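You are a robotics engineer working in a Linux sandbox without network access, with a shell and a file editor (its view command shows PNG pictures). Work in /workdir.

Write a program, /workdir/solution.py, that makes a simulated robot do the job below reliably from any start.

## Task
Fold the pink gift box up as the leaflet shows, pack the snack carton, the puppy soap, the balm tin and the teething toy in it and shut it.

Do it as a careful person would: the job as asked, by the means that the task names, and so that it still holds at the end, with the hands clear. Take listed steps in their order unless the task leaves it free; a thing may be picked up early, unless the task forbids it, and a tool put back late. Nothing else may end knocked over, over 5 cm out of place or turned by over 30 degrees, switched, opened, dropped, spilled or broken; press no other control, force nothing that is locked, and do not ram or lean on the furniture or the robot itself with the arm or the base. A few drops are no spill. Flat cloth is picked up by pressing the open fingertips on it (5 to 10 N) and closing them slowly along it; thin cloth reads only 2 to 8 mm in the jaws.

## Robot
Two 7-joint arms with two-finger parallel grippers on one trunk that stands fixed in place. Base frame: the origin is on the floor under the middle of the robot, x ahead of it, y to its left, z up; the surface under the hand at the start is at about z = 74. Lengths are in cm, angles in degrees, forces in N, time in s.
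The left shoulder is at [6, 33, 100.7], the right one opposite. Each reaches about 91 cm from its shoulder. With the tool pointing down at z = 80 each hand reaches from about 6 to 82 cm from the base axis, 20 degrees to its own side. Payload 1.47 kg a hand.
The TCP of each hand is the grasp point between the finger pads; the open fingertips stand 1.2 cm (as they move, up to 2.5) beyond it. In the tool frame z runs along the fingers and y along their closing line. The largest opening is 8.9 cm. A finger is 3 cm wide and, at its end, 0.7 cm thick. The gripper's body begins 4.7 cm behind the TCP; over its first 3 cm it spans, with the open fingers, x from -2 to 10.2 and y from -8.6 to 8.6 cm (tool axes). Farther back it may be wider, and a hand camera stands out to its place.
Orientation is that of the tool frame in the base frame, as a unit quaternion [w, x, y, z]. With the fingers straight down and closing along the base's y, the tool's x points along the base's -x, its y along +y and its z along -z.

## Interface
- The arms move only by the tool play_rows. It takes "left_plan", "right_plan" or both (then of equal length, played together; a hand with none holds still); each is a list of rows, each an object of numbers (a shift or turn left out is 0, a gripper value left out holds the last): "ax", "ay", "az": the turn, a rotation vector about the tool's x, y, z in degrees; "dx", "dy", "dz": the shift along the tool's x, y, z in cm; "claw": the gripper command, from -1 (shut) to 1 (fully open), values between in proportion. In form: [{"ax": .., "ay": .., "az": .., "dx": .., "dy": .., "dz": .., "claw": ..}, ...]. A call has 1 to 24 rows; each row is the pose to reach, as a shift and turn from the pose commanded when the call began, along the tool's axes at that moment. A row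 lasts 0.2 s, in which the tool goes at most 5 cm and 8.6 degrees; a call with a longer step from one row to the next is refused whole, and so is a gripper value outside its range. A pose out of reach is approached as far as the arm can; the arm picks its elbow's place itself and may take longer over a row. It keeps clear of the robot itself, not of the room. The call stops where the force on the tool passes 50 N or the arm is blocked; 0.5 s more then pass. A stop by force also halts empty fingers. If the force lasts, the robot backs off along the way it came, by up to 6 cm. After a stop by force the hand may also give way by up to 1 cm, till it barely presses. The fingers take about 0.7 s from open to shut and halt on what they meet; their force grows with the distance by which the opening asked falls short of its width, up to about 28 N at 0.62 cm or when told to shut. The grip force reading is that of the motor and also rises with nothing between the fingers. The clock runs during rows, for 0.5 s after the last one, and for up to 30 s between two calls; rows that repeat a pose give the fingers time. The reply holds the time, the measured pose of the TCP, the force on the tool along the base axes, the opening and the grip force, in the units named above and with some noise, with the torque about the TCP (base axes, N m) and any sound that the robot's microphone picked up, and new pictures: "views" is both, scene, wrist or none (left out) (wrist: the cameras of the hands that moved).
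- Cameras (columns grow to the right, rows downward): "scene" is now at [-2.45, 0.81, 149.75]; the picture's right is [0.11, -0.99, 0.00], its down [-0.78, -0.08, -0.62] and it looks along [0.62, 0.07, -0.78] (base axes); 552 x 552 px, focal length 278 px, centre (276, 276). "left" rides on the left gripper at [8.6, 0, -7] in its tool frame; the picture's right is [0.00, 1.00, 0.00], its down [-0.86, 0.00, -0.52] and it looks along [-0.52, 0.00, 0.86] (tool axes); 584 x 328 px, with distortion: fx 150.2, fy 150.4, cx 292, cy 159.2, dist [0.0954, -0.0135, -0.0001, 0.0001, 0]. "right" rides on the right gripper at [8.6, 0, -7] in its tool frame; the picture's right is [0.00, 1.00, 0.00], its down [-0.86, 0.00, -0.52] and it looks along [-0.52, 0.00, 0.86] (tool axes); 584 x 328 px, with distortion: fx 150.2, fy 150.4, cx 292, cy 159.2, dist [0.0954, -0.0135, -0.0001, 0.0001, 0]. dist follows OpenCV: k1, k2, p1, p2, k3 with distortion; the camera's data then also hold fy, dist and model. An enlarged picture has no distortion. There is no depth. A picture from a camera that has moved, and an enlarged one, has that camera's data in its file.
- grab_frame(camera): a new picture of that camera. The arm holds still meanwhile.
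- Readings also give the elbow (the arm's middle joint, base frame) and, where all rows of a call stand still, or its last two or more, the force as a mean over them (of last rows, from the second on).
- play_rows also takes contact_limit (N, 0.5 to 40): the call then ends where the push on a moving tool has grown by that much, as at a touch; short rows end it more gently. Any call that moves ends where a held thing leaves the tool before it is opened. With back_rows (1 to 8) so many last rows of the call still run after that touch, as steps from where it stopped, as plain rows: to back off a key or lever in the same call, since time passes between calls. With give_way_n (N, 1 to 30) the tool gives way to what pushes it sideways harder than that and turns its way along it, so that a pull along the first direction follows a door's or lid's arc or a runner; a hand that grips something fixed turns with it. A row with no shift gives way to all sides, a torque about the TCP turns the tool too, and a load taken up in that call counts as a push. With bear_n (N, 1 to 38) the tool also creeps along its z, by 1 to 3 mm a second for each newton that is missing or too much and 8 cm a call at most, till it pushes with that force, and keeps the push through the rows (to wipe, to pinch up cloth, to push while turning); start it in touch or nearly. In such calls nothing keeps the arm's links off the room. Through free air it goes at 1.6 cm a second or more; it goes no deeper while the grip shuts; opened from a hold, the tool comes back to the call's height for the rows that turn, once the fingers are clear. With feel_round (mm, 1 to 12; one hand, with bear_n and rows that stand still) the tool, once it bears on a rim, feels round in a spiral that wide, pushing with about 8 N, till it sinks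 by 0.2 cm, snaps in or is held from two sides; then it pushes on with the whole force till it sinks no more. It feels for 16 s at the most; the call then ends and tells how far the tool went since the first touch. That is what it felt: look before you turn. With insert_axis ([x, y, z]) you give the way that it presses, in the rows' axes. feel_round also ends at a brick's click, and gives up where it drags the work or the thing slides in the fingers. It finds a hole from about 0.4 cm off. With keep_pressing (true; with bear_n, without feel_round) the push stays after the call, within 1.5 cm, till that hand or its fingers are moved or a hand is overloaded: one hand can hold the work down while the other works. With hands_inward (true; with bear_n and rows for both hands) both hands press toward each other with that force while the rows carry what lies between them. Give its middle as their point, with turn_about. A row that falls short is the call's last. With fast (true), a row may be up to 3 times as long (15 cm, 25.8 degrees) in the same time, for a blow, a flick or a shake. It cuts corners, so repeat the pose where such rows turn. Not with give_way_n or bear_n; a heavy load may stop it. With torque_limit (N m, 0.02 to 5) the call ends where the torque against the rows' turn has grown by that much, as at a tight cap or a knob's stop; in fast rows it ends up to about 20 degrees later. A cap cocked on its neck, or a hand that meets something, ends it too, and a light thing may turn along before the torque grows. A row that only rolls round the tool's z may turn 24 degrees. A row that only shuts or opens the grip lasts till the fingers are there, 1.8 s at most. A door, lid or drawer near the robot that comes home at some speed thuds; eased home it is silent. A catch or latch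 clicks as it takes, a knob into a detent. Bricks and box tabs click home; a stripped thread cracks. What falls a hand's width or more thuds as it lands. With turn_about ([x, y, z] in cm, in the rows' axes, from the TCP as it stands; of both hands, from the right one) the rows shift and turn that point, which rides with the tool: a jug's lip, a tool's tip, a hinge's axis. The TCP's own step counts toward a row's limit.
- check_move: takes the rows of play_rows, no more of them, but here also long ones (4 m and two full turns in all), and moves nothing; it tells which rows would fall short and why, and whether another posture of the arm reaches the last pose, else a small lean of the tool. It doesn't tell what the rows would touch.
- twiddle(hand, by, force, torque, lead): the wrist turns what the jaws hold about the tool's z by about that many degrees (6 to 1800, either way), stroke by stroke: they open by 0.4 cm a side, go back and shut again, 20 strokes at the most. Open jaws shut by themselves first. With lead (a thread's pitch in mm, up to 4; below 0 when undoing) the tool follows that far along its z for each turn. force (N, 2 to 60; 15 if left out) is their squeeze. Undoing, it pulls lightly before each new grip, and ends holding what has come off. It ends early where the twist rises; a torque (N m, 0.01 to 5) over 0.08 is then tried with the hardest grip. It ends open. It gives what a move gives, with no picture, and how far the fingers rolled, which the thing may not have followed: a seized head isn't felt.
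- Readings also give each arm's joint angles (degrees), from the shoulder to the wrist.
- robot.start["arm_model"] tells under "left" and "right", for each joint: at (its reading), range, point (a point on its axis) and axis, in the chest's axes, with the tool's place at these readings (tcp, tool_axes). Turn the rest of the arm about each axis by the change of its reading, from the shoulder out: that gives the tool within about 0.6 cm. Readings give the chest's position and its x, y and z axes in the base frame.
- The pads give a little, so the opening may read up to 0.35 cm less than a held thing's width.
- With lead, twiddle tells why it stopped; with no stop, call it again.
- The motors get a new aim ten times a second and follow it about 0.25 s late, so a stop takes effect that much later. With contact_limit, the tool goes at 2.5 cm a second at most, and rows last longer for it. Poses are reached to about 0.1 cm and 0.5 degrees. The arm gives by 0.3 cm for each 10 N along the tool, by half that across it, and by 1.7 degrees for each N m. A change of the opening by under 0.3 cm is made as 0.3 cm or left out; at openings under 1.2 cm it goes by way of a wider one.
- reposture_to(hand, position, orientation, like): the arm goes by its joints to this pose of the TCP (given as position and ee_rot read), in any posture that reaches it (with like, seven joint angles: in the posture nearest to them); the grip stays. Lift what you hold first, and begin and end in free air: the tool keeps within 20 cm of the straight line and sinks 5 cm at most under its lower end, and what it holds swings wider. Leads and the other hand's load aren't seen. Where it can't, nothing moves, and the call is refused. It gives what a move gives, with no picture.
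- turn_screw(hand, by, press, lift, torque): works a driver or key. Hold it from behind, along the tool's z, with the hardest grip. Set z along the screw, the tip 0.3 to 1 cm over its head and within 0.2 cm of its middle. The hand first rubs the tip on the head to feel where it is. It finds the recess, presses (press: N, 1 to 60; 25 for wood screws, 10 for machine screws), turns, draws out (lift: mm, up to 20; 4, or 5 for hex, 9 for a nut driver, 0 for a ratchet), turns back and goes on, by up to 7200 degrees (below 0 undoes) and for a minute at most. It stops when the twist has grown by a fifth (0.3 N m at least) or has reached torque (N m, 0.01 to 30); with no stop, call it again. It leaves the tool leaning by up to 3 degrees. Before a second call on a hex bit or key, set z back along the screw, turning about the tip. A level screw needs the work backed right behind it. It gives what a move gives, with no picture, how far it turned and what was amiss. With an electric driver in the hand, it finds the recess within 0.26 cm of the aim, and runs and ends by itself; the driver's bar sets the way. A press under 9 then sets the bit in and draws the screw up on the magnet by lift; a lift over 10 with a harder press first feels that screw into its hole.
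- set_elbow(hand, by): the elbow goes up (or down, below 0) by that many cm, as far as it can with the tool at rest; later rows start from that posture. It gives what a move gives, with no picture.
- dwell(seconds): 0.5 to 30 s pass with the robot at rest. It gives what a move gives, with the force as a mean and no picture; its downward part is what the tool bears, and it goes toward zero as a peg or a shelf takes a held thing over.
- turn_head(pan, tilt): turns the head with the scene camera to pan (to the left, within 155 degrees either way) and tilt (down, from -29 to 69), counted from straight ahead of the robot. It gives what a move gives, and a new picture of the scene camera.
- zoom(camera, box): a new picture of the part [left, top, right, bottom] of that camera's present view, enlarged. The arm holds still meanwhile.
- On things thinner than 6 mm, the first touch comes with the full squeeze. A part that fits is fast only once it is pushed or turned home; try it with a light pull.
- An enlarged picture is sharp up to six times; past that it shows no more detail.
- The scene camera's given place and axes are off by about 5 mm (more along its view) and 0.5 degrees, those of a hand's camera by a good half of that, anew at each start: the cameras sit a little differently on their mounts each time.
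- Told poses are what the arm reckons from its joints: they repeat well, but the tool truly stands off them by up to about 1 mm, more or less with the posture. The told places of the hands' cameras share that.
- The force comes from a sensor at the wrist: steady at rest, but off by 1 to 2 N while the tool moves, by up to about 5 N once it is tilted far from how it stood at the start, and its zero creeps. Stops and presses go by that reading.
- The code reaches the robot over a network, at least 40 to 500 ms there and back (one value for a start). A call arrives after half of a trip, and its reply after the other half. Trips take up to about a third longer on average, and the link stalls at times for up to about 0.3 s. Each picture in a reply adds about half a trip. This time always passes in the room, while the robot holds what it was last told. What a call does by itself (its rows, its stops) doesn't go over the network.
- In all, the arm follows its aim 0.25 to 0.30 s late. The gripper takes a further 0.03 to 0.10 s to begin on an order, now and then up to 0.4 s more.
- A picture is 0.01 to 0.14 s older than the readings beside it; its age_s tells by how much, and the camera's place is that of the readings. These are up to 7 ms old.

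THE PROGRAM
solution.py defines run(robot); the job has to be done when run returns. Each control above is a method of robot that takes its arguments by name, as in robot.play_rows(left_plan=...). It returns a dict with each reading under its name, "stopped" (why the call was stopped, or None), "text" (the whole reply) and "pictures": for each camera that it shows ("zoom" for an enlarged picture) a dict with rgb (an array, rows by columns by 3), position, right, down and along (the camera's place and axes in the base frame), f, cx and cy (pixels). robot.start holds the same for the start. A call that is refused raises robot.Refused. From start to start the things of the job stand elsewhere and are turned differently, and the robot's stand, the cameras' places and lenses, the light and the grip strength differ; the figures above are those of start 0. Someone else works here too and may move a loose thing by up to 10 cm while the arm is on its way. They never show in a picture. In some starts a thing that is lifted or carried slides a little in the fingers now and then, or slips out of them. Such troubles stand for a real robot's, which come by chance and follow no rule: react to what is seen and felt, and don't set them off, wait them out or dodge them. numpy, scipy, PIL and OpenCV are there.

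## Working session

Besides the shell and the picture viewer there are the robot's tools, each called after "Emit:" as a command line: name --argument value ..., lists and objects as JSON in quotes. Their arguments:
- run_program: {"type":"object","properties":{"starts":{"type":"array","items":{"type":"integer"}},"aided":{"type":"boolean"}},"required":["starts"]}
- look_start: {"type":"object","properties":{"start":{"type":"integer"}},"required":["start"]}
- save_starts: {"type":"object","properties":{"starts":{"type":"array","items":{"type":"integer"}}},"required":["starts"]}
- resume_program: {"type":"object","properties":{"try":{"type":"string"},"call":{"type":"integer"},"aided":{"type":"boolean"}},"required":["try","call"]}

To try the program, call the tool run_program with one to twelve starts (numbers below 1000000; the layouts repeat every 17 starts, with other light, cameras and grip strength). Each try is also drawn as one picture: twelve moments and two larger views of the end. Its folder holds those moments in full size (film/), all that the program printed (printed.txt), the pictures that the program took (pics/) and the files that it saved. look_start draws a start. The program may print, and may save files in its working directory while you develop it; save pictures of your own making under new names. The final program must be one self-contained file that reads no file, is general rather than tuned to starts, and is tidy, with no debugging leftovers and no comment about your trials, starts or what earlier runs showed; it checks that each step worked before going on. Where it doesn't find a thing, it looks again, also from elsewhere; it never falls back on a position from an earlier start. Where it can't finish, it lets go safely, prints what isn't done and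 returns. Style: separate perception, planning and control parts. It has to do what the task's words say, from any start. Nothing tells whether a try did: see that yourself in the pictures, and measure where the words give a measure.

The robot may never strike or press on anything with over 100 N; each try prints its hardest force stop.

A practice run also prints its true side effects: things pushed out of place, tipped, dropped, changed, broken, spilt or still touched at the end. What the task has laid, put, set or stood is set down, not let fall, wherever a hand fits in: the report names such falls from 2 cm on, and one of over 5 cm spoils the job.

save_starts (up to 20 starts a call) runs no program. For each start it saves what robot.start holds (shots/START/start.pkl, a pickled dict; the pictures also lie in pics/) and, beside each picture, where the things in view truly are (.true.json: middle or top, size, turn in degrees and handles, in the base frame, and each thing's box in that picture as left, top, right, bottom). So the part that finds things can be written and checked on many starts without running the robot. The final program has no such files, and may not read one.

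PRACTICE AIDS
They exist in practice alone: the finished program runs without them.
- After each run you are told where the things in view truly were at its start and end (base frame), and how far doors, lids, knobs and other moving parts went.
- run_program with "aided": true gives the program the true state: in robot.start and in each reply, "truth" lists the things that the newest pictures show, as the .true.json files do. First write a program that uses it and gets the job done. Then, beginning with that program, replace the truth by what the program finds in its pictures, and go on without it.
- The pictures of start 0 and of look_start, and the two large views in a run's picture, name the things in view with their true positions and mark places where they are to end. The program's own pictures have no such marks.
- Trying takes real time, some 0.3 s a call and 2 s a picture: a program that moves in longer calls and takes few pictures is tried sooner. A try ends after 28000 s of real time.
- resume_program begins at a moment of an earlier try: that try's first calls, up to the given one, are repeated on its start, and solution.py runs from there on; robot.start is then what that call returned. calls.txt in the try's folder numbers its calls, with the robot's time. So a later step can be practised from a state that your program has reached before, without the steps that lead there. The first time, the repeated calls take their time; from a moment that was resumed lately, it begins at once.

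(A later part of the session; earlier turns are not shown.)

View /workdir/tmp/a.png

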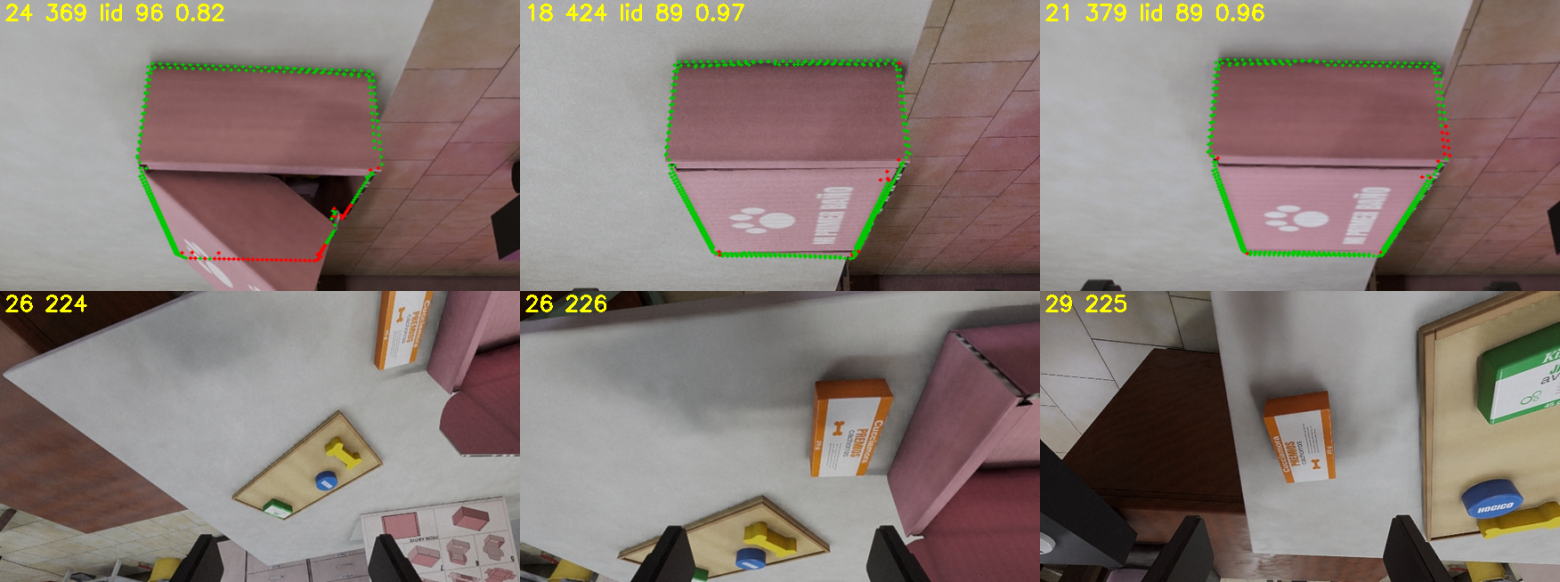

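```bash
cd /workdir && wc -l src/*.py && cat src/a_geometry.py src/b_models.py
```

```text
  108 src/a_geometry.py
  237 src/b_models.py
  351 src/c_perception.py
  270 src/e_planning.py
  763 src/g_control.py
   12 src/h_run.py
 1741 total
"""Fold the pink gift box, pack the four goods into it and shut it.

The flat blank is slid to the table's edge, so that a finger gets under its panels. One hand then holds
it down while the other folds a crease well past its final angle, since card springs back. After each
step a jointed model of the box is fitted to a picture, which gives its place and checks the fold.

Parts: geometry, models, perception, planning, control. Lengths are in cm and angles in degrees.
The box frame (u, v, z) stands on the table under the middle of the box's floor; v points to the lid.
"""
import itertools
import re
from collections import namedtuple

import cv2
import numpy as np
from scipy.ndimage import map_coordinates
from scipy.spatial.transform import Rotation

# ======================================================================================================
# Geometry
# ======================================================================================================

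X, Y, Z = np.eye(3)
LEFT, RIGHT = -1, 1
HAND = {LEFT: 'left', RIGHT: 'right'}
TABLE = 74.0

# Place, rotation and opening of a hand; None keeps what there is.
Pose = namedtuple('Pose', 'p R w', defaults=(None, None, None))


class Unfinished(Exception):
    """A step can't be completed."""


def vec(*values):
    return np.array(values, float)


def norm(v):
    return np.linalg.norm(v, axis=-1)


def unit(v):
    return v / (norm(v)[..., None] + 1e-12)


def sin(angle):
    return np.sin(np.radians(angle))


def cos(angle):
    return np.cos(np.radians(angle))


def bearing(v):
    return np.degrees(np.arctan2(v[1], v[0]))


def wrap(angle, period=360):
    return (angle + period / 2) % period - period / 2


def sweep(first, last, step):
    """Values from first to last, both included, at most a step apart."""
    return np.linspace(first, last, int(np.ceil(abs(last - first) / step)) + 1)


def rot(axis, angle):
    x, y, z = axis
    cross = np.array([[0, -z, y], [z, 0, -x], [-y, x, 0]])
    return np.eye(3) + sin(angle) * cross + (1 - cos(angle)) * cross @ cross


def to_turn(R):
    return np.degrees(Rotation.from_matrix(R).as_rotvec())


def from_turn(turn):
    return rot(unit(turn), norm(turn))


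def shifted(pose, *by):
    return pose._replace(p=pose.p + vec(*by))


class Frame:
    """A place and heading on the table."""

    def __init__(self, x, y, yaw, z=TABLE):
        self.origin, self.yaw, self.R = vec(x, y, z), yaw, rot(Z, yaw)

    def place(self):
        return {'x': self.origin[0], 'y': self.origin[1], 'yaw': self.yaw}

    def to_base(self, points):
        return self.origin + np.asarray(points, float) @ self.R.T

    def to_local(self, points):
        return (points - self.origin) @ self.R

    def pose_to_base(self, pose):
        return Pose(self.to_base(pose.p), self.R @ pose.R, pose.w)

    def pose_to_local(self, pose):
        return Pose(self.to_local(pose.p), self.R.T @ pose.R, pose.w)


# ======================================================================================================
# Models: the box, the goods, the hands and the arms
# ======================================================================================================

HALF_CARD = 0.13
HALF_LENGTH, HALF_WIDTH = 8.83, 5.9
WALL, WALL_TOP, LID_LENGTH = 5.82, 0.66, 11.43
EAR_HINGE, WING_HINGE = 8.48, 7.75
SIDE_PARTS = ('outer', 'top', 'inner')

Panel = namedtuple('Panel', 'parent hinge axis outline')


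def cut_blank():
    """The panels of the flat blank, parents first; a positive fold angle lifts a panel."""
    def both_halves(half):
        return half + [(-u, v) for u, v in half[::-1]]

    panels = {
        'floor': Panel(None, None, None, both_halves([(8.83, -5.9), (8.83, 5.9)])),
        'front': Panel('floor', -5.9 * Y, -X, both_halves(
            [(0.4, -10.6), (0.9, -11.0), (1.1, -11.65), (8.48, -11.65), (8.48, -5.9)])),
        'back': Panel('floor', 5.9 * Y, X, both_halves([(8.48, 5.9), (8.48, 11.73)])),
        'lid': Panel('back', 11.73 * Y, X, both_halves([(7.75, 11.73), (7.75, 23.16)])),
        'flap': Panel('lid', 23.16 * Y, X, both_halves(
            [(7.25, 23.16), (7.25, 26.0), (6.95, 27.15), (6.1, 28.0), (4.95, 28.3)])),
    }
    ear = [(8.48, 6.05), (13.7, 6.1), (14, 6.45), (14, 9.85), (11.5, 11.25), (8.48, 11.45)]
    right_half = (
        ('front ear', 'front', [(u, -v) for u, v in ear[::-1]]),
        ('back ear', 'back', ear),
        ('outer', 'floor', [(8.83, -6), (14.65, -6), (14.65, 6), (8.83, 6)]),
        ('top', '{} outer', [(14.65, -5.65), (15.31, -5.62), (15.31, 5.62), (14.65, 5.65)]),
        ('inner', '{} top', [(15.31, -5.62), (20.9, -5.3), (20.9, 5.3), (15.31, 5.62)]),
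        ('wing', 'lid', [(7.75, 12), (8.9, 12.15), (9.9, 12.8), (11.2, 14.4), (12.6, 16.8),
                         (12.6, 20.75), (7.75, 22.35)]),
    )
    for side, (name, parent, outline) in itertools.product(HAND, right_half):
        panels[f'{HAND[side]} {name}'] = Panel(parent.format(HAND[side]), side * outline[0][0] * X,
                                               -side * Y, [(side * u, v) for u, v in outline[::side]])
    return panels


class Blank:
    """The blank's panels, a map of them, and points along their edges."""

    CELL, REACH = 0.04, 30

    def __init__(self):
        self.panels = cut_blank()
        self.names = list(self.panels)
        self.map = np.zeros([round(2 * self.REACH / self.CELL)] * 2, np.uint8)
        edges = []
        for index, panel in enumerate(self.panels.values()):
            corners = np.array(panel.outline, float)
            cv2.fillPoly(self.map, [self._cells(corners)], index + 1)
            for a, b in zip(corners, np.roll(corners, -1, axis=0)):
                count, (du, dv) = int(norm(b - a) / 0.4), unit(b - a)
                edges += [(*(a + (b - a) * (i + 0.5) / count), 0, dv, -du, 0, index) for i in range(count)]
        edges = np.array(edges)
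        self.points, self.normals, self.owners = edges[:, :3], edges[:, 3:6], edges[:, 6].astype(int)
        parents = np.array([self.names.index(p.parent or 'floor') for p in self.panels.values()] + [-1])
        beyond = self.panel_at(self.points + 0.1 * self.normals)
        self.is_cut = (parents[self.owners] != beyond) & (parents[beyond] != self.owners)
        self.rim = self.points[beyond < 0]

    def _cells(self, points):
        cells = np.round((points[:, :2] + self.REACH) / self.CELL)
        return np.clip(cells, 0, len(self.map) - 1).astype(np.int32)

    def panel_at(self, points):
        """Index of the panel at each point of the flat blank, or -1."""
        cells = self._cells(points)
        return self.map[cells[:, 1], cells[:, 0]].astype(int) - 1

    def carried_by(self, name):
        """Indices of a panel and of all that hang on it."""
        children = [child for child, panel in self.panels.items() if panel.parent == name]
        return [self.names.index(name)] + [i for child in children for i in self.carried_by(child)]


BLANK = Blank()


class Box(Frame):
    """The box: its place and the angle of each crease."""

    def __init__(self, state):
        super().__init__(state['x'], state['y'], state['yaw'])
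        self.state = {**dict.fromkeys(BLANK.names[1:], 0.0), **state}
        frames = {'floor': (self.R, self.origin + HALF_CARD * Z)}
        for name in BLANK.names[1:]:
            panel = BLANK.panels[name]
            R, offset = frames[panel.parent]
            folded = R @ rot(panel.axis, self[name])
            frames[name] = (folded, offset + (R - folded) @ panel.hinge)
        self.panel_R, self.panel_offset = map(np.array, zip(*frames.values()))

    def __getitem__(self, name):
        return self.state[name]

    def changed(self, changes):
        return Box({**self.state, **changes})

    def loose_creases(self):
        """The creases that may spring: those of panels off the table, but for the sides."""
        lifted = {i for name in ('front', 'back') if abs(self[name]) > 2 for i in BLANK.carried_by(name)}
        return [BLANK.names[i] for i in sorted(lifted)]

    def turn(self, directions, owners):
        return np.einsum('nij,nj->ni', self.panel_R[owners], directions)

    def carry(self, points, owners):
        """Where points of the flat blank are now."""
        return self.turn(points, owners) + self.panel_offset[owners]

    def outlines(self):
        return [np.array(panel.outline) @ R[:, :2].T + offset
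                for panel, R, offset in zip(BLANK.panels.values(), self.panel_R, self.panel_offset)]

    def depth(self, eye, rays):
        """How far each ray goes till it meets card."""
        nearest = np.full(len(rays), np.inf)
        for index, (R, offset) in enumerate(zip(self.panel_R, self.panel_offset)):
            start, along = (eye - offset) @ R, rays @ R
            length = (np.sign(start[2]) * HALF_CARD - start[2]) / (along[:, 2] + 1e-9)
            hit = (length > 0) & (BLANK.panel_at(start + along * length[:, None]) == index)
            nearest[hit] = np.minimum(nearest, length)[hit]
        return nearest


# Goods are prisms over convex parts. Their colour is a range of hues and a least vividness; a labelled
# one also has white parts, and parts of a pale hue where the light glares on it.
Good = namedtuple('Good', 'name parts height hues vividness labelled pale_hue')
Sighting = namedtuple('Sighting', 'frame on')
SURFACES = {'table': TABLE, 'board': TABLE + 0.8, 'box': TABLE + 2 * HALF_CARD}


def oblong(length, width):
    return np.array([(1, 1), (-1, 1), (-1, -1), (1, -1)]) * (length / 2, width / 2)


def disc(radius, centre=(0, 0)):
    return np.array([(cos(angle), sin(angle)) for angle in range(0, 360, 15)]) * radius + centre


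CARTON = Good('snack carton', [oblong(7, 4.2)], 2.0, (-60, -30), 0.21, True, -22)
SOAP = Good('puppy soap', [oblong(6, 4)], 1.9, (-170, -100), 0.1, True, -135)
TIN = Good('balm tin', [disc(2.2)], 1.8, (100, 170), 0.1, True, 125)
TOY = Good('teething toy', [oblong(5.5, 1.5), *(disc(0.75, knob) for knob in oblong(5.5, 1.4))], 1.8,
           (-95, -71), 0.3, False, -80)

OPEN = 8.9
HAND_CAMERA = Pose(vec(8.6, 0, -7), np.column_stack([Y, vec(-0.855, 0, -0.519), vec(-0.519, 0, 0.855)]))


def tip_depth(w):
    """How far the fingertips stand beyond the TCP at an opening."""
    return np.sqrt(5.5 ** 2 - (w / 2 - 0.9) ** 2) - 3.0


def tip_corners(w=0, fingers=(1, -1)):
    """Corners of the fingertips and of the plates on their backs, from the point between the tips."""
    corners = ((1.4, 0, 0.12), (1.4, 0.66, 0), (0.75, 1.25, 0.9))
    return np.array([(sx * x, finger * (w / 2 + y), -z)
                     for finger in fingers for sx in (-1, 1) for x, y, z in corners])


class Arm:
    """Kinematics of one arm."""

    def __init__(self, side, model, chest):
        self.side, self.zero, self.limits = side, np.array(model['at']), np.array(model['range'])
        self.points, self.axes = np.array(model['point']) + chest, unit(np.array(model['axis']))
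        self.tcp = np.array(model['tcp']) + chest
        self.tool = Rotation.from_matrix(np.array(model['tool_axes']).T).as_matrix()

    def forward(self, joints):
        """The tool's pose, and a point and the direction of each joint's axis."""
        R, offset, points, axes = np.eye(3), np.zeros(3), [], []
        turns = Rotation.from_rotvec(self.axes * np.radians(joints - self.zero)[:, None]).as_matrix()
        for point, axis, turn in zip(self.points, self.axes, turns):
            points.append(R @ point + offset)
            axes.append(R @ axis)
            R, offset = R @ turn, offset + R @ (point - turn @ point)
        return Pose(R @ self.tcp + offset, R @ self.tool), np.array(points), np.array(axes)

    def solve(self, pose, joints, margin):
        """Joint angles near the given ones that reach a pose, or None."""
        for _ in range(40):
            tool, points, axes = self.forward(joints)
            error = np.r_[pose.p - tool.p, 30 * np.radians(to_turn(pose.R @ tool.R.T))]
            if norm(error) < 0.02:
                return joints
            J = np.vstack([np.cross(axes, tool.p - points).T, 30 * axes.T])
            step = np.degrees(J.T @ np.linalg.solve(J @ J.T + 4 * np.eye(6), error))
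            step *= min(1, 20 / np.abs(step).max())
            joints = np.clip(joints + step, self.limits[:, 0] + margin, self.limits[:, 1] - margin)
        return None

    def _solutions(self, pose, elbows, wrists, margin):
        swing = self.side * bearing(pose.p - self.points[0])
        for q3, q5, q7 in itertools.product(elbows, wrists, (-120, 0, 120)):
            joints = self.solve(pose, vec(swing - 0.7 * q3, 35, q3, 100, q5, 70, q7), margin)
            if joints is not None:
                yield joints

    def reaches(self, pose):
        """Whether the arm gets to a pose with its elbow up and with play left in the wrist."""
        return any(abs(q[2]) < 40 and abs(q[6]) < 170 for q in self._solutions(pose, (-10,), (0,), 0))

    def posture(self, pose):
        """Joint angles for a pose, with the elbow up and slightly out and far from the limits, or None."""
        def strain(q):
            return (0.5 * abs(q[2] + 20) + 0.1 * abs(q[4]) + 3 * max(0, 15 - q[5]) + max(0, -20 - q[1])
                    + max(0, abs(q[6]) - 100) + max(0, abs(q[0]) - 140))

        return min(self._solutions(pose, (0, -40, 40), (0, -70, 70), 4), key=strain, default=None)

    def hull(self, joints, hand):
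        """Balls (x, y, z, radius) that together cover the hand and the forearm."""
        def chain(a, b, radius):
            return [(*(a + (b - a) * t), radius) for t in sweep(0, 1, 0.6 * radius / norm(b - a))]

        def on_hand(*point):
            return hand.p + hand.R @ vec(*point)

        points, half = self.forward(joints)[1], hand.w / 2
        balls = chain(points[3], points[5], 7) + chain(points[5], on_hand(0, 0, -9), 6)
        balls += chain(on_hand(9, 0, -8.3), on_hand(3.5, 0, -12.5), 2.5) + [(*on_hand(-4.4, 0, -10), 3.2)]
        for finger in (1, -1):
            root = on_hand(0, finger * (half + 0.8), -2)
            balls += chain(on_hand(0, finger * (half + 0.3), 1.4), root, 2.1)
            balls += chain(root, on_hand(0, finger * (half + 4), -5.5), 2.1)
        return balls
```

```bash
cd /workdir && cat src/c_perception.py
```

```text
# ======================================================================================================
# Perception
# ======================================================================================================

def hue_and_vividness(rgb):
    """The direction and the length of (red, blue) against green, whatever the brightness."""
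    r, g, b = np.moveaxis(rgb, -1, 0)
    red, blue = (r - g) / (r + g + 12), (b - g) / (b + g + 12)
    return np.degrees(np.arctan2(blue, red)), np.hypot(red, blue)


def sample(image, pixels, outside=np.nan):
    return map_coordinates(image, [pixels[..., 1], pixels[..., 0]], order=1, cval=outside)


def find_falls(image, pixels, directions, reach):
    """How many pixels along each direction a strong, near fall of the image lies (nan: none in reach)."""
    span = np.ceil(reach.max(initial=0)) + 3
    offsets = np.arange(-span, span + 0.1, 0.5)
    values = sample(image, pixels[:, None] + directions[:, None] * offsets[:, None])
    windows = np.lib.stride_tricks.sliding_window_view(values, 11, axis=1)
    fall, offsets = np.nan_to_num(windows @ (np.arange(5, -6, -1) / 15)), offsets[6:-6]
    before, peak, after = fall[:, :-2], fall[:, 1:-1], fall[:, 2:]
    nearness = 1.4 - np.abs(offsets) / reach[:, None]
    merit = np.where((peak > 0.25) & (peak >= before) & (peak > after) & (nearness > 0.4), peak * nearness, 0)
    at = np.arange(len(merit)), merit.argmax(axis=1)
    bend = np.maximum(2 * peak[at] - before[at] - after[at], 1e-6)
    return np.where(merit[at] > 0, offsets[at[1]] + 0.25 * (after[at] - before[at]) / bend, np.nan)


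class Chart:
    """A grid on a level plane, to see pictures from above; rows run along x and columns along y."""

    def __init__(self, x_range, y_range, z=TABLE, cell=0.5):
        self.corner, self.cell = vec(x_range[0], y_range[0]), cell
        self.x, self.y = np.meshgrid(np.arange(*x_range, cell), np.arange(*y_range, cell), indexing='ij')
        self.points = np.dstack([self.x, self.y, np.full_like(self.x, z)])

    @classmethod
    def around(cls, point, radius, cell):
        x, y, z = point
        return cls((x - radius, x + radius), (y - radius, y + radius), z, cell)

    def pixels(self, points):
        return ((points[..., :2] - self.corner) / self.cell)[..., ::-1]

    def show(self, view, image):
        return cv2.remap(image, view.project(self.points).astype(np.float32), None, cv2.INTER_LINEAR)

    def draw(self, polygons):
        mask = np.zeros(self.x.shape, np.uint8)
        for polygon in polygons:
            cv2.fillPoly(mask, [np.round(self.pixels(polygon) * 16).astype(np.int32)], 1, shift=4)
        return mask


class Camera:
    """What is learnt about a camera: how it sits on its mount, and how the grey table looks in it."""

    def __init__(self, name, picture, play):
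        self.name, self.play, self.mount, self.grey = name, vec(*play), np.zeros(6), None
        self.f, self.centre = picture['f'], vec(picture['cx'], picture['cy'])
        self.size = vec(*picture['rgb'].shape[1::-1])
        self.radial = picture.get('dist', (0, 0))[:2]

    def balance(self, colours):
        """Take the table's colour from the greyest of these, if there are enough."""
        colours = colours[colours.min(axis=1) > 70]
        vividness = hue_and_vividness(colours if self.grey is None else colours * (170 / self.grey))[1]
        grey = colours[vividness <= (np.percentile(vividness, 35) if self.grey is None else 0.025)]
        if len(grey) > 200 or self.grey is None:
            self.grey = np.median(grey, axis=0)

    def window(self, points, margin):
        """The part of the picture that holds points given in the camera's axes, and a margin round them."""
        points = np.vstack([points + margin * vec(sign, sign, 0) for sign in (1, -1)])
        slopes = np.clip(points[:, :2] / np.maximum(points[:, 2:], 1), -1.6, 1.6)
        r2 = (slopes ** 2).sum(axis=1, keepdims=True)
        pixels = self.centre + self.f * slopes * (1 + self.radial[0] * r2 + self.radial[1] * r2 ** 2)
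        low = np.clip(pixels.min(axis=0), 0, self.size - 30)
        return [int(value) for value in (*low, *np.clip(pixels.max(axis=0), low + 30, self.size))]


class View:
    """An undistorted picture, with the balls that cover the arms at that moment."""

    def __init__(self, camera, picture, hull):
        self.camera, self.hull = camera, np.array(hull)
        self.f, self.centre = picture['f'], vec(picture['cx'], picture['cy']) - 0.5
        self.told = Pose(np.array(picture['position']),
                         np.column_stack([picture['right'], picture['down'], picture['along']]))
        rgb = cv2.GaussianBlur(picture['rgb'].astype(np.float32), (0, 0), 0.8)
        camera.balance(Chart((50, 85), (-35, 55), cell=1).show(self, rgb).reshape(-1, 3))
        self.rgb = rgb * (170 / camera.grey)
        r, g, b = np.moveaxis(self.rgb, -1, 0)
        self.pink = np.clip((r - g + np.minimum(0, b - g + 3)) / 36, 0, 1.2)

    def pose(self):
        mount = self.camera.mount
        return Pose(self.told.p + self.told.R @ mount[:3], self.told.R @ from_turn(mount[3:]))

    def project(self, points):
        eye, R, _ = self.pose()
        local = (points - eye) @ R
        return self.centre + self.f * local[..., :2] / np.maximum(local[..., 2:], 0.1)

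    def drop(self, points, z=TABLE):
        """Where the lines of sight through points meet a level plane."""
        eye = self.pose().p
        return eye + (points - eye) * ((z - eye[2]) / (points[..., 2:] - eye[2]))

    def scale(self, points):
        """Pixels per cm."""
        eye, R, _ = self.pose()
        return self.f / np.maximum((points - eye) @ R[:, 2], 0.1)

    def shows(self, points):
        """Which points are in the picture and not in line with an arm."""
        eye, R, _ = self.pose()
        pixels, rays = self.project(points), unit(points - eye)
        shown = ((pixels > 2) & (pixels < vec(*self.pink.shape[::-1]) - 3)).all(axis=-1)
        offsets, radii = self.hull[:, :3] - eye, self.hull[:, 3]
        cones = np.sqrt(np.maximum(0, 1 - (radii / norm(offsets)) ** 2))
        shown &= (rays @ unit(offsets).T < cones).all(axis=-1)
        if self.camera.name != 'scene':
            across, down, along = np.moveaxis(rays @ R, -1, 0)
            between_fingers = (np.abs(across) < 0.3 * along) & (down < 0.7 * along)
            shown &= (down < 0.14 * along) | between_fingers
        return shown


class Edges:
    """The points of the box at which pink should end in a view: its outline, and its grey cut edges."""

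    def __init__(self, box, view, panels=None):
        chosen = np.isin(BLANK.owners, panels) if panels else slice(None)
        flat, owners, eye = BLANK.points[chosen], BLANK.owners[chosen], view.pose().p
        face, outward = box.panel_R[owners, :, 2], box.turn(BLANK.normals[chosen], owners)
        facing = (unit(eye - box.carry(flat, owners)) * face).sum(axis=1)
        flat = flat + np.outer(np.sign(facing), HALF_CARD * Z)
        points = box.carry(flat, owners)
        rays, distance, along = unit(points - eye), norm(points - eye), np.cross(face, outward)
        aside = unit(np.cross(rays, along)) * np.sign(facing)[:, None]
        behind = box.depth(eye, unit(points + 0.3 * aside - eye)) - distance
        cut_shows = BLANK.is_cut[chosen] & ((rays * outward).sum(axis=1) < -0.55) & (behind > 1)
        keep = (view.shows(points) & (np.abs(facing) > 0.08) & (np.isinf(behind) | cut_shows)
                & (box.depth(eye, rays) > distance - 0.5))
        self.view, self.flat, self.owners, points = view, flat[keep], owners[keep], points[keep]
        self.pixels, self.scale = view.project(points), view.scale(points)
        normals = unit(view.project(points + 0.1 * along[keep]) - self.pixels)[:, ::-1] * (1, -1)
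        out = view.project(points + 0.1 * aside[keep]) - self.pixels
        self.normals = normals * np.sign((normals * out).sum(axis=1))[:, None]
        self.offsets = np.zeros(len(points))

    def match(self, reach):
        """Note for each point how far outward the nearest end of pink lies (nan: none within reach)."""
        self.offsets = find_falls(self.view.pink, self.pixels, self.normals, reach * self.scale) / self.scale
        return self

    def misfit(self, box):
        moved = self.view.project(box.carry(self.flat, self.owners)) - self.pixels
        return ((moved * self.normals).sum(axis=1) / self.scale - self.offsets)[~np.isnan(self.offsets)]

    def support(self, reach):
        """How many of the points are borne out by the picture, and how many there are."""
        return int(np.isfinite(self.match(reach).offsets).sum()), len(self.offsets)


def robust_step(misfit, values, spread):
    """Improve values, each counted in its own uncertainty from 0, so that most misfits vanish."""
    errors = misfit(values)
    J = np.column_stack([(misfit(values + 1e-3 * e) - errors) / 1e-3 for e in np.eye(len(values))])
    step = np.zeros(len(values))
    for _ in range(6):
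        weighted = J.T / (spread ** 2 * (1 + ((errors + J @ step) / spread) ** 2) ** 2)
        step = -np.linalg.solve(weighted @ J + np.eye(len(values)), weighted @ errors + values)
    return values + step


def fit_box(box, views, panels=None, calibrate=False):
    """Fit the box's place and its loose creases to views; to calibrate, also the cameras' mounts."""
    creases = box.loose_creases()
    names = ['x', 'y', 'yaw', *creases]
    play = vec(2, 2, 4, *[6] * len(creases))
    cameras = list({view.camera: None for view in views}) if calibrate else []

    def build(values):
        for camera, mount in zip(cameras, values[len(names):].reshape(-1, 6)):
            camera.mount = mount * camera.play
        return box.changed({name: box[name] + value * p for name, value, p in zip(names, values, play)})

    def misfit(values):
        guess = build(values)
        return np.concatenate([edges.misfit(guess) for edges in matches])

    best = np.concatenate([np.zeros(len(names))] + [camera.mount / camera.play for camera in cameras])
    for reach in (2.0, 1.4, 0.9, 0.5, 0.3, 0.3):
        matches = [Edges(build(best), view, panels).match(reach) for view in views]
        best = robust_step(misfit, best, 0.5 * reach)
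    return build(best)


def agreement(box, view):
    """The share of the box's edges that a view bears out."""
    found, count = Edges(box, view).support(0.3)
    return found / max(count, 60)


def scan_crease(box, view, name):
    """The box with that angle of one crease which the picture bears out best."""
    def merit(angle):
        found, count = Edges(box.changed({name: angle}), view).support(0.25)
        return found - 0.4 * count - 0.06 * abs(angle - box[name])

    angles = np.arange(0, 106, 1.5) if name in ('front', 'back', 'lid') else np.arange(-40, 111, 3.0)
    return box.changed({name: max(angles, key=merit)})


def measure_box(box, view, unknown):
    """Fit the box near where it was, with no guess for the angles of the unknown creases."""
    if unknown:
        moved = {i for name in unknown for i in BLANK.carried_by(name)}
        box = fit_box(box, [view], [i for i in range(len(BLANK.names)) if i not in moved])
    for name in unknown:
        box = scan_crease(box, view, name)
    return fit_box(box, [view])


def match_outline(view, image, chart, centre, radius, yaws, outlines):
    """Slide and turn a shape that stands at centre over a chart, till it covers what is positive in image.

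    Gives how well it does (1 at best) and its place.
    """
    shown = view.shows(chart.points)
    evidence = np.where(shown, chart.show(view, image), 0).astype(np.float32)
    patch = Chart.around(centre, radius, chart.cell)
    rim, results = np.ones([2 * round(0.07 * radius / chart.cell) + 1] * 2, np.uint8), []
    for yaw in yaws:
        shape = patch.draw(outlines(yaw))
        template = (2.0 * shape - cv2.dilate(shape, rim)).astype(np.float32)
        _, merit, _, (column, row) = cv2.minMaxLoc(cv2.matchTemplate(evidence, template, cv2.TM_CCORR))
        results.append((merit, np.abs(template).sum(), chart.x[row, column], chart.y[row, column], yaw))
    merit, area, x, y, yaw = max(results)
    return merit / max(area, 1), Frame(x + radius, y + radius, yaw, centre[2])


def search_box(box, view):
    """Look all over the table for the outline of the box, folded as it is."""
    def outlines(yaw):
        return [view.drop(outline) for outline in box.changed({'yaw': yaw}).outlines()]

    chart = Chart((0, 130), (-50, 90))
    _, found = match_outline(view, 2 * view.pink - 1, chart, box.origin, 35, range(-270, 90, 4), outlines)
    return box.changed(found.place())


def surface_around(view, point):
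    """What a thing lies on, by the colour next to it."""
    ring = point + np.column_stack([disc(4), np.zeros(24)])
    colours = np.column_stack([sample(view.rgb[..., channel], view.project(ring)) for channel in range(3)])
    hue, vividness = hue_and_vividness(colours[colours.max(axis=1) > 55])
    votes = {'table': vividness < 0.04, 'board': (np.abs(hue + 68) < 22) & (vividness > 0.05),
             'box': (np.abs(hue - 20) < 30) & (vividness > 0.05)}
    return max(votes, key=lambda name: votes[name].sum())


def find_good(good, view, chart):
    """Find a good within a chart by its colour, and fit its outline; None if it isn't there."""
    hue, vividness = hue_and_vividness(view.rgb)
    light = view.rgb.max(axis=2)
    own = ((hue > good.hues[0]) & (hue < good.hues[1]) & (vividness > good.vividness)
           & (light > 40)).astype(np.float32)
    label = good.labelled & ((vividness < 0.06) | (np.abs(hue - good.pale_hue) < 24)) & (light > 55)
    image = np.maximum(2 * own - 1, np.where(label, 0.5, -1)).astype(np.float32)

    def fit(place, reach, cell, yaws):
        def outlines(yaw):
            frame = Frame(*place.origin[:2], yaw, place.origin[2])
            prisms = [frame.to_base([(*corner, z) for corner in part for z in (0, good.height)])
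                      for part in good.parts]
            return [cv2.convexHull(view.drop(prism, frame.origin[2])[:, :2].astype(np.float32))[:, 0]
                    for prism in prisms]

        return match_outline(view, image, Chart.around(place.origin, 6.5 + reach, cell), place.origin, 6.5,
                             yaws, outlines)

    spots = chart.show(view, own) * view.shows(chart.points)
    near, wide = (cv2.GaussianBlur(spots, (0, 0), spread / chart.cell, borderType=cv2.BORDER_CONSTANT)
                  for spread in (2, 6))
    density = near - 2.5 * wide
    candidates = []
    while density.max() > 0.015 and len(candidates) < 6:
        peak = chart.points.reshape(-1, 3)[density.argmax()]
        density[norm(chart.points - peak) < 7] = 0
        candidates.append(fit(Frame(*peak[:2], 0, SURFACES['board']), 3, 0.2, range(0, 180, 10)))
    if not candidates:
        return None
    _, place = max(candidates, key=lambda candidate: candidate[0])
    on = surface_around(view, place.origin)
    place = Frame(*view.drop(place.origin, SURFACES[on])[:2], place.yaw, SURFACES[on])
    merit, place = fit(place, 1, 0.07, place.yaw + np.arange(-10.5, 11, 1.5))
    return Sighting(place, on) if merit > 0.25 else None


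def find_table_edge(view):
    """A frame on the table's near edge, headed like a box whose front is along it; None if not seen."""
    chart = Chart((25, 70), (-30, 55), cell=0.2)
    rgb = cv2.blur(chart.show(view, view.rgb), (5, 1))
    light = rgb.mean(axis=2)
    table = (hue_and_vividness(rgb)[1] < 0.04) & (light > 100) & view.shows(chart.points)
    table_beyond = np.all([np.roll(table, -rows, axis=0) for rows in range(3, 25, 3)], axis=0)
    rise = (np.roll(light, -1, axis=0) - np.roll(light, 1, axis=0)) / (light + 10)
    evidence = np.clip(rise, 0, 0.3) * table_beyond
    ys, xs, lines = chart.y[0, ::3], np.arange(30, 62, 0.1), []
    for turn in np.arange(-5, 5.1, 0.2):
        points = np.dstack(np.broadcast_arrays(xs[:, None] - (ys - 20) * sin(turn), ys))
        merit = sample(evidence, chart.pixels(points), 0).mean(axis=1)
        lines.append((merit.max(), xs[merit.argmax()], turn))
    merit, x, turn = max(lines)
    return Frame(x, 20, turn - 90) if merit > 0.015 else None


def chart_table_top(view, edge):
    """A chart of the table top, at the height of the goods, from the table's right end on."""
    near = edge.origin[0] + 2
    chart = Chart((near, near + 40), (-60, 0))
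    rgb = chart.show(view, view.rgb)
    table = (hue_and_vividness(rgb)[1] < 0.03) & (rgb.mean(axis=2) > 100)
    right_end = chart.y[0, ((table - 0.2) * view.shows(chart.points)).sum(axis=0).cumsum().argmin()]
    return Chart((near, near + 48), (right_end + 2, 55), TABLE + 1.5)


class Clutter:
    """Everything on the table but the box, as a map of distances."""

    def __init__(self, view, box, edge):
        self.chart = chart = Chart((10, 115), (-45, 80))
        rgb = chart.show(view, cv2.GaussianBlur(view.rgb, (0, 0), 1))
        light = rgb.mean(axis=2)
        contrast = cv2.morphologyEx(light, cv2.MORPH_GRADIENT, np.ones((3, 3), np.uint8)) / (light + 10)
        card = cv2.dilate(chart.draw([view.drop(outline) for outline in box.outlines()]), np.ones((7, 7)))
        taken = (((hue_and_vividness(rgb)[1] > 0.06) | (contrast > 0.15)) & view.shows(chart.points)
                 & (card == 0) & (edge.to_local(chart.points)[..., 1] > 1.5))
        _, labels, stats, _ = cv2.connectedComponentsWithStats(taken.astype(np.uint8))
        taken &= stats[labels, cv2.CC_STAT_AREA] > 20
        self.distances = cv2.distanceTransform((~taken).astype(np.uint8), cv2.DIST_L2, 5) * chart.cell

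    def distance(self, points):
        return sample(self.distances, self.chart.pixels(points), 0)
```

```bash
cd /workdir && cat src/e_planning.py
```

```text
# ======================================================================================================
# Planning: where the box is worked on, and the hands' poses for each fold, in the box frame
# ======================================================================================================

EDGE_TO_MIDDLE = 2.0
DRAG_POINT, TURN_PER_CM = vec(0, 6, 0), 1.5
LID_HINGE = vec(0, HALF_WIDTH, WALL + HALF_CARD)
FLAP_AT_REST, WING_AT_REST = 48, 102


def plan_work_place(edge, clutter):
    """Where the blank juts over the table's edge as near to the right arm as the clutter allows."""
    room = np.vstack([BLANK.rim, [(23.5, v, 0) for v in range(-6, 4)]])
    places = [Frame(*edge.to_base((u, EDGE_TO_MIDDLE, 0))[:2], edge.yaw) for u in np.arange(2, -6.1, -0.5)]
    return max(places, key=lambda place: min(2.5, clutter.distance(place.to_base(room)).min()))


def plan_slide(start, goal, edge, clutter):
    """The next place on the blank's way to the goal, round the clutter.

    Under two fingertips the blank only turns while it also slides, so a wide turn needs a detour.
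    """
    first, last, turn = start.to_base(DRAG_POINT), goal.to_base(DRAG_POINT), wrap(goal.yaw - start.yaw)

    def frame(point, turned):
        return Frame(*(point - rot(Z, start.yaw + turned) @ DRAG_POINT)[:2], start.yaw + turned)

    def route(spot, rate):
        out, back = norm(spot - first), norm(last - spot)
        midway = np.clip(turn * out / (out + back + 1e-6), -rate * out, rate * out)
        final = midway + np.clip(turn - midway, -TURN_PER_CM * back, TURN_PER_CM * back)
        frames = [frame(first + (spot - first) * t, midway * t) for t in (0.25, 0.5, 0.75, 1)]
        frames += [frame(spot + (last - spot) * t, midway + (final - midway) * t) for t in (0.3, 0.6, 0.9)]
        gaps = clutter.distance(np.array([each.to_base(BLANK.rim[::4]) for each in frames])).min(axis=1)
        cost = (out + 1.1 * back + np.interp(abs(turn - final), [0.6, 1.2, 180], [0, 15, 550])
                + 8 * (np.maximum(0, 2.5 - gaps) ** 2).sum())
        part = min(1, 12 / (out + 1e-6))
        return cost, frame(first + (spot - first) * part, midway * part)

    spots = [edge.to_base((u, v, 0)) for u in range(-12, 5, 4) for v in range(8, 21, 4)]
    routes = [route(spot, rate) for spot in spots if norm(spot - first) > 3 for rate in (TURN_PER_CM, 0)]
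    return min(routes + [route(last, TURN_PER_CM)], key=lambda found: found[0])[1]


def leaning(toward_u, toward_v, camera):
    """Fingers down with the camera at a bearing, then the hand leant toward u and v by these angles."""
    upright = rot(Z, camera) @ np.diag([1.0, -1, -1])
    return from_turn(vec(-toward_v, toward_u, 0)) @ upright


def outward(side):
    return 90 - 90 * side


def tips_at(point, R, w=0, spot=(0, 0, 0)):
    """The pose that puts a spot of the hand, counted from between the fingertips, at a point."""
    return Pose(vec(*point) - R @ (vec(*spot) + tip_depth(w) * Z), R, w)


def touching_spot(R, corners, normal, softness=0.03):
    """Where the corners first meet a face with this normal."""
    height = corners @ R.T @ normal
    return np.average(corners, axis=0, weights=np.exp((height.min() - height) / softness))


def tips_against(point, normal, R):
    """Shut fingertips that touch a panel over a point of its middle plane."""
    return tips_at(point + normal * (HALF_CARD - (tip_corners() @ R.T @ normal).min()), R)


def holding_pose(side, u, v, w=0):
    R = leaning(side * 25, 0, outward(side))
    return tips_at((side * u, v, 0.5), R, w, touching_spot(R, tip_corners(w), Z))


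def back_lift_pose(box, angle, aside=0):
    """Left fingertips behind the far end of the lid, with the back wall at an angle.

    The fingers lie flat, or the card would slide off them; for a far box the hand swings toward the robot.
    """
    up, behind = vec(0, cos(angle), sin(angle)), vec(0, sin(angle), -cos(angle))
    swing = np.interp(box.origin[0], [47, 53], [0, 8]) * np.interp(angle, [30, 60], [1, 0])
    R = rot(Z, swing) @ leaning(-np.interp(angle, [8, 16, 35, 65, 120], [56, 71, 71, 55, 35]), 0, 90)
    return tips_against(vec(-5.5 - aside, HALF_WIDTH, HALF_CARD) + 19.2 * up, behind, R)


def back_press_pose(angle, radius=4.6):
    """Left fingertips on the outside of the back wall."""
    up, behind = vec(0, cos(angle), sin(angle)), vec(0, sin(angle), -cos(angle))
    R = leaning(-20, np.interp(angle, [80, 95, 110, 120, 150], [45, 33, 18, 8, 0]), 90)
    point = vec(-4.5, HALF_WIDTH, HALF_CARD) + radius * up + HALF_CARD * behind
    return tips_at(point, R, 0, touching_spot(R, tip_corners(), behind))


def front_wall_pose(angle):
    """The side of the right fingers on the outside of the front wall."""
    up, before = vec(0, -cos(angle), sin(angle)), vec(0, -sin(angle), -cos(angle))
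    lean, overlap = np.interp(angle, [40, 120], [38, 28]), np.interp(angle, [0, 25, 50], [2.0, 1.5, 1.1])
    slant = max(0, 90 - lean - angle)
    point = (vec(5, -HALF_WIDTH, HALF_CARD) + up * (5.75 - overlap * cos(slant))
             + before * (HALF_CARD + overlap * sin(slant)))
    return tips_at(point, leaning(0, -lean, 90), 0, (1.5, 0, 0))


def back_ear_pose(side, angle):
    """Shut fingertips low on the outside of a back ear."""
    along, normal = vec(side * cos(angle), -sin(angle), 0), vec(side * sin(angle), cos(angle), 0)
    R = leaning(side * np.interp(angle, [0, 90, 115, 160], [30, 35, 27, 5]),
                np.interp(angle, [0, 40, 90, 115, 160], [15, 10, -10, -17, -25]), outward(side))
    radius = np.interp(angle, [40, 90], [4.8, 3.9])
    pose = tips_against(vec(side * EAR_HINGE, HALF_WIDTH, 0) + radius * along, normal, R)
    return shifted(pose, 0, 0, 0.6 - (tip_corners() @ R[2]).min())


def front_ear_pose(side, angle):
    """One finger on the outside of a front ear and the other before the front wall, to pinch both."""
    along, normal = vec(side * cos(angle), sin(angle), 0), vec(side * sin(angle), -cos(angle), 0)
    R = leaning(side * np.interp(angle, [0, 60, 120], [18, 12, 3]), np.interp(angle, [20, 90], [-7, 0]),
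                outward(side))
    finger = np.sign(R[1, 1])
    corners = tip_corners(0, [finger])
    tip = 3.6 * along - R @ touching_spot(R, corners, normal, 0.35)
    tip += normal * (HALF_CARD - ((tip + corners @ R.T) @ normal).min())
    w = max(tip[1] + HALF_CARD + np.interp(angle, [95, 125], [1.8, 0]), 1.3)
    point = (side * EAR_HINGE + tip[0], tip[1] - HALF_WIDTH, np.interp(angle, [90, 125], [0.7, 2.0]))
    return tips_at(point, R, w, (0, finger * w / 2, 0))


def side_wall_top(side, v, raised):
    return vec(side * (HALF_LENGTH + WALL * cos(raised)), v, HALF_CARD + WALL * sin(raised))


def side_roll_pose(side, v, raised, rolled, lean, radius=None, lean_v=0, w=4.5, top=None):
    """The inner finger on the inner wall, which is rolled by an angle against the raised outer wall.

    With no radius the finger's back pushes the panel's free edge; with no opening the outer finger
    rests on the outer wall.
    """
    def direction(angle):
        return vec(side * cos(angle), 0, sin(angle))

    if top is None:
        top = (np.interp(rolled, [0, 30, 115, 180], [0, 16, 105, 90]) if raised > 45
               else np.interp(rolled, [0, 30, 180], [0, 16, 170]))
    R = leaning(side * lean, lean_v, 90)
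    finger = -side * np.sign(R[0, 1])
    crest, normal = side_wall_top(side, v, raised), direction(raised + rolled - 90)
    if radius is not None:
        spot = touching_spot(R, tip_corners(0, [finger]), normal, 0.05)
    elif raised + rolled + lean < 90:
        radius, spot = 5.57, vec(0, finger * 1.25, -2.2)
    else:
        radius, spot = 4.27, vec(0, finger * 1.25, -0.9)
    tip = (crest + WALL_TOP * direction(raised + top) + radius * direction(raised + rolled)
           + HALF_CARD * normal - R @ spot)
    tip[1] = v
    if w is None:
        w = max((tip - crest) @ (finger * R[:, 1]) + HALF_CARD, 0.5)
    return tips_at(tip, R, w, (0, finger * w / 2, 0))


def side_raise_pose(side, v, raised, lean, lean_v):
    """The outer finger's pad under the top of the outer wall."""
    R = leaning(side * lean, lean_v, 90)
    return tips_at(side_wall_top(side, v, raised), R, 4.5, (0, side * np.sign(R[0, 1]) * 2.1, -1.2))


def side_pinch_pose(side):
    return tips_at((side * 8.5, -2, 3.2), leaning(0, -15, 90), 3)


def front_pinch_pose(side):
    return tips_at((side * 3.2, -HALF_WIDTH, 3.3), leaning(side * 8, 0, outward(side)), 2.4)


def with_lid(box, pose):
    """A pose planned for an upright lid, moved to where the lid stands."""
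    turn = rot(X, box['back'] + box['lid'] - 90)
    hinge = vec(0, HALF_WIDTH + WALL * cos(box['back']), LID_HINGE[2])
    return Pose(hinge + turn @ (pose.p - LID_HINGE), turn @ pose.R, pose.w)


def flap_pose(angle, w=0):
    """The right hand gripping the tuck flap from its side."""
    turn = rot(X, angle)
    point = LID_HINGE + LID_LENGTH * Z + turn @ vec(4.2, 0, 2.4)
    return tips_at(point, turn @ leaning(70, 0, 0))._replace(w=w)


def wing_pose(side, angle):
    """One pad on the outside of a wing and the other behind the lid, to pinch both."""
    R = leaning(side * 45, 0, outward(side))
    hinge = vec(side * WING_HINGE, HALF_WIDTH - np.interp(angle, [0, 30, 70, 110], [0, 0.6, 0.6, 0]), 13.2)
    radius = np.interp(angle, [0, 60, 110, 170], [3.6, 4.1, 4.1, 3.2])
    point = hinge + radius * vec(side * cos(angle), -sin(angle), 0)
    w = max(HALF_WIDTH + HALF_CARD - point[1] + np.interp(angle, [100, 130], [1.2, 0]), 1.3) * (angle < 170)
    return tips_at(point, R, w, (-1.4, -np.sign(R[1, 1]) * w / 2, 0))


def lid_grip_pose(lid, flap, lean, w=None, gap=0.1):
    """The left hand astride the lid's front crease: one finger bends the flap in, one is on the lid."""
    R = leaning(-5, -lean, 180)
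    finger = -np.sign(R[1, 1])
    crease = LID_HINGE + rot(X, lid) @ vec(3, 0, LID_LENGTH)
    _, flap_normal, flap_along = rot(X, lid + flap).T
    tip = crease + 3.2 * flap_along
    tip += flap_normal * (HALF_CARD - (tip_corners(0, [finger]) @ R.T @ flap_normal).min())
    if w is None:
        lid_normal = rot(X, lid) @ Y
        w = (HALF_CARD + gap - (tip - crease) @ lid_normal) / (-finger * R[:, 1] @ lid_normal)
    return tips_at(tip, R, w, (0, finger * w / 2, 0))


def lid_press_pose(lid):
    """The rear finger of the left hand on top of the lid."""
    R = leaning(-5, -18, 180)
    return tips_at(LID_HINGE + rot(X, lid) @ vec(3, HALF_CARD, 7.5), R, 6, (0, 3 * np.sign(R[1, 1]), 0))


def backstop_pose():
    """Right fingertips behind the back wall."""
    R = leaning(48, 14, 90)
    return tips_at((4, HALF_WIDTH + HALF_CARD, 2.3), R, 0, touching_spot(R, tip_corners(), Y))


# Where each good lies in the box: one layer, clear of the lid's wings and flap. The jaws close along u,
# at the bearing 'across' in the good's own frame (None: any). The hand pitches toward its camera, away
# from the open lid, and rolls away from the nearer side wall.
Slot = namedtuple('Slot', 'good u v across width pitch roll')
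SLOTS = (Slot(CARTON, 3.3, 1.9, 90, 4.2, 22, -7), Slot(SOAP, -3.2, 3.4, 0, 6, 25, 10),
         Slot(TIN, -3.9, -1.2, None, 4.4, 14, 12), Slot(TOY, 2.7, -3.65, 0, 7, 5, -9))
LAYING_WRIST = -130


def grip_pose(camera, w, pitch, roll):
    """The hand round a good that touches the ground at the origin."""
    R = rot(Z, camera) @ rot(-X, roll) @ leaning(pitch, 0, 0)
    return tips_at((0.45 - (tip_corners(w) @ R[2]).min()) * Z, R, w)


def laying_pose(slot):
    return shifted(grip_pose(-90, slot.width, slot.pitch, slot.roll), slot.u, slot.v, 2 * HALF_CARD)


def plan_grip(slot, place, arm):
    """The most regular grip on a good that the arm reaches, also from above it; None if there is none."""
    reach = bearing(place.origin - arm.points[0]) - place.yaw
    cameras = [reach + 140] if slot.across is None else [slot.across + 90, slot.across - 90]

    def oddness(choice):
        camera, twist, pitch, roll = choice
        wrist = np.interp(wrap(camera + twist - reach), [-180, -140, 130, 155, 180], [14, 3, 0, 0, 14])
        return abs(twist) + 0.5 * abs(pitch) + 1.5 * abs(roll) + wrist

    choices = itertools.product(cameras, (0, -8, 8), (0, -10, 10, 20, 28), (0, -7, 7, -14, 14))
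    for camera, twist, pitch, roll in sorted(choices, key=oddness):
        grip = place.pose_to_base(grip_pose(camera + twist, slot.width, slot.pitch + pitch, roll))
        if all(arm.reaches(shifted(grip, 0, 0, height)) for height in (7, 0)):
            return grip
    return None


def plan_carry(start, wrist, point, heading, arm):
    """A way that keeps a good level: to a point, then round to a heading as the wrist's range allows."""
    swing = bearing(point - arm.points[0]) - bearing(start.p - arm.points[0])
    roughly = wrist - LAYING_WRIST
    turn = roughly + wrap(heading - bearing(np.cross(Z, start.R[:, 1])) - swing - roughly)
    return [Pose(point, rot(Z, swing + angle) @ start.R) for angle in sweep(turn / 4, turn, 30)]
```

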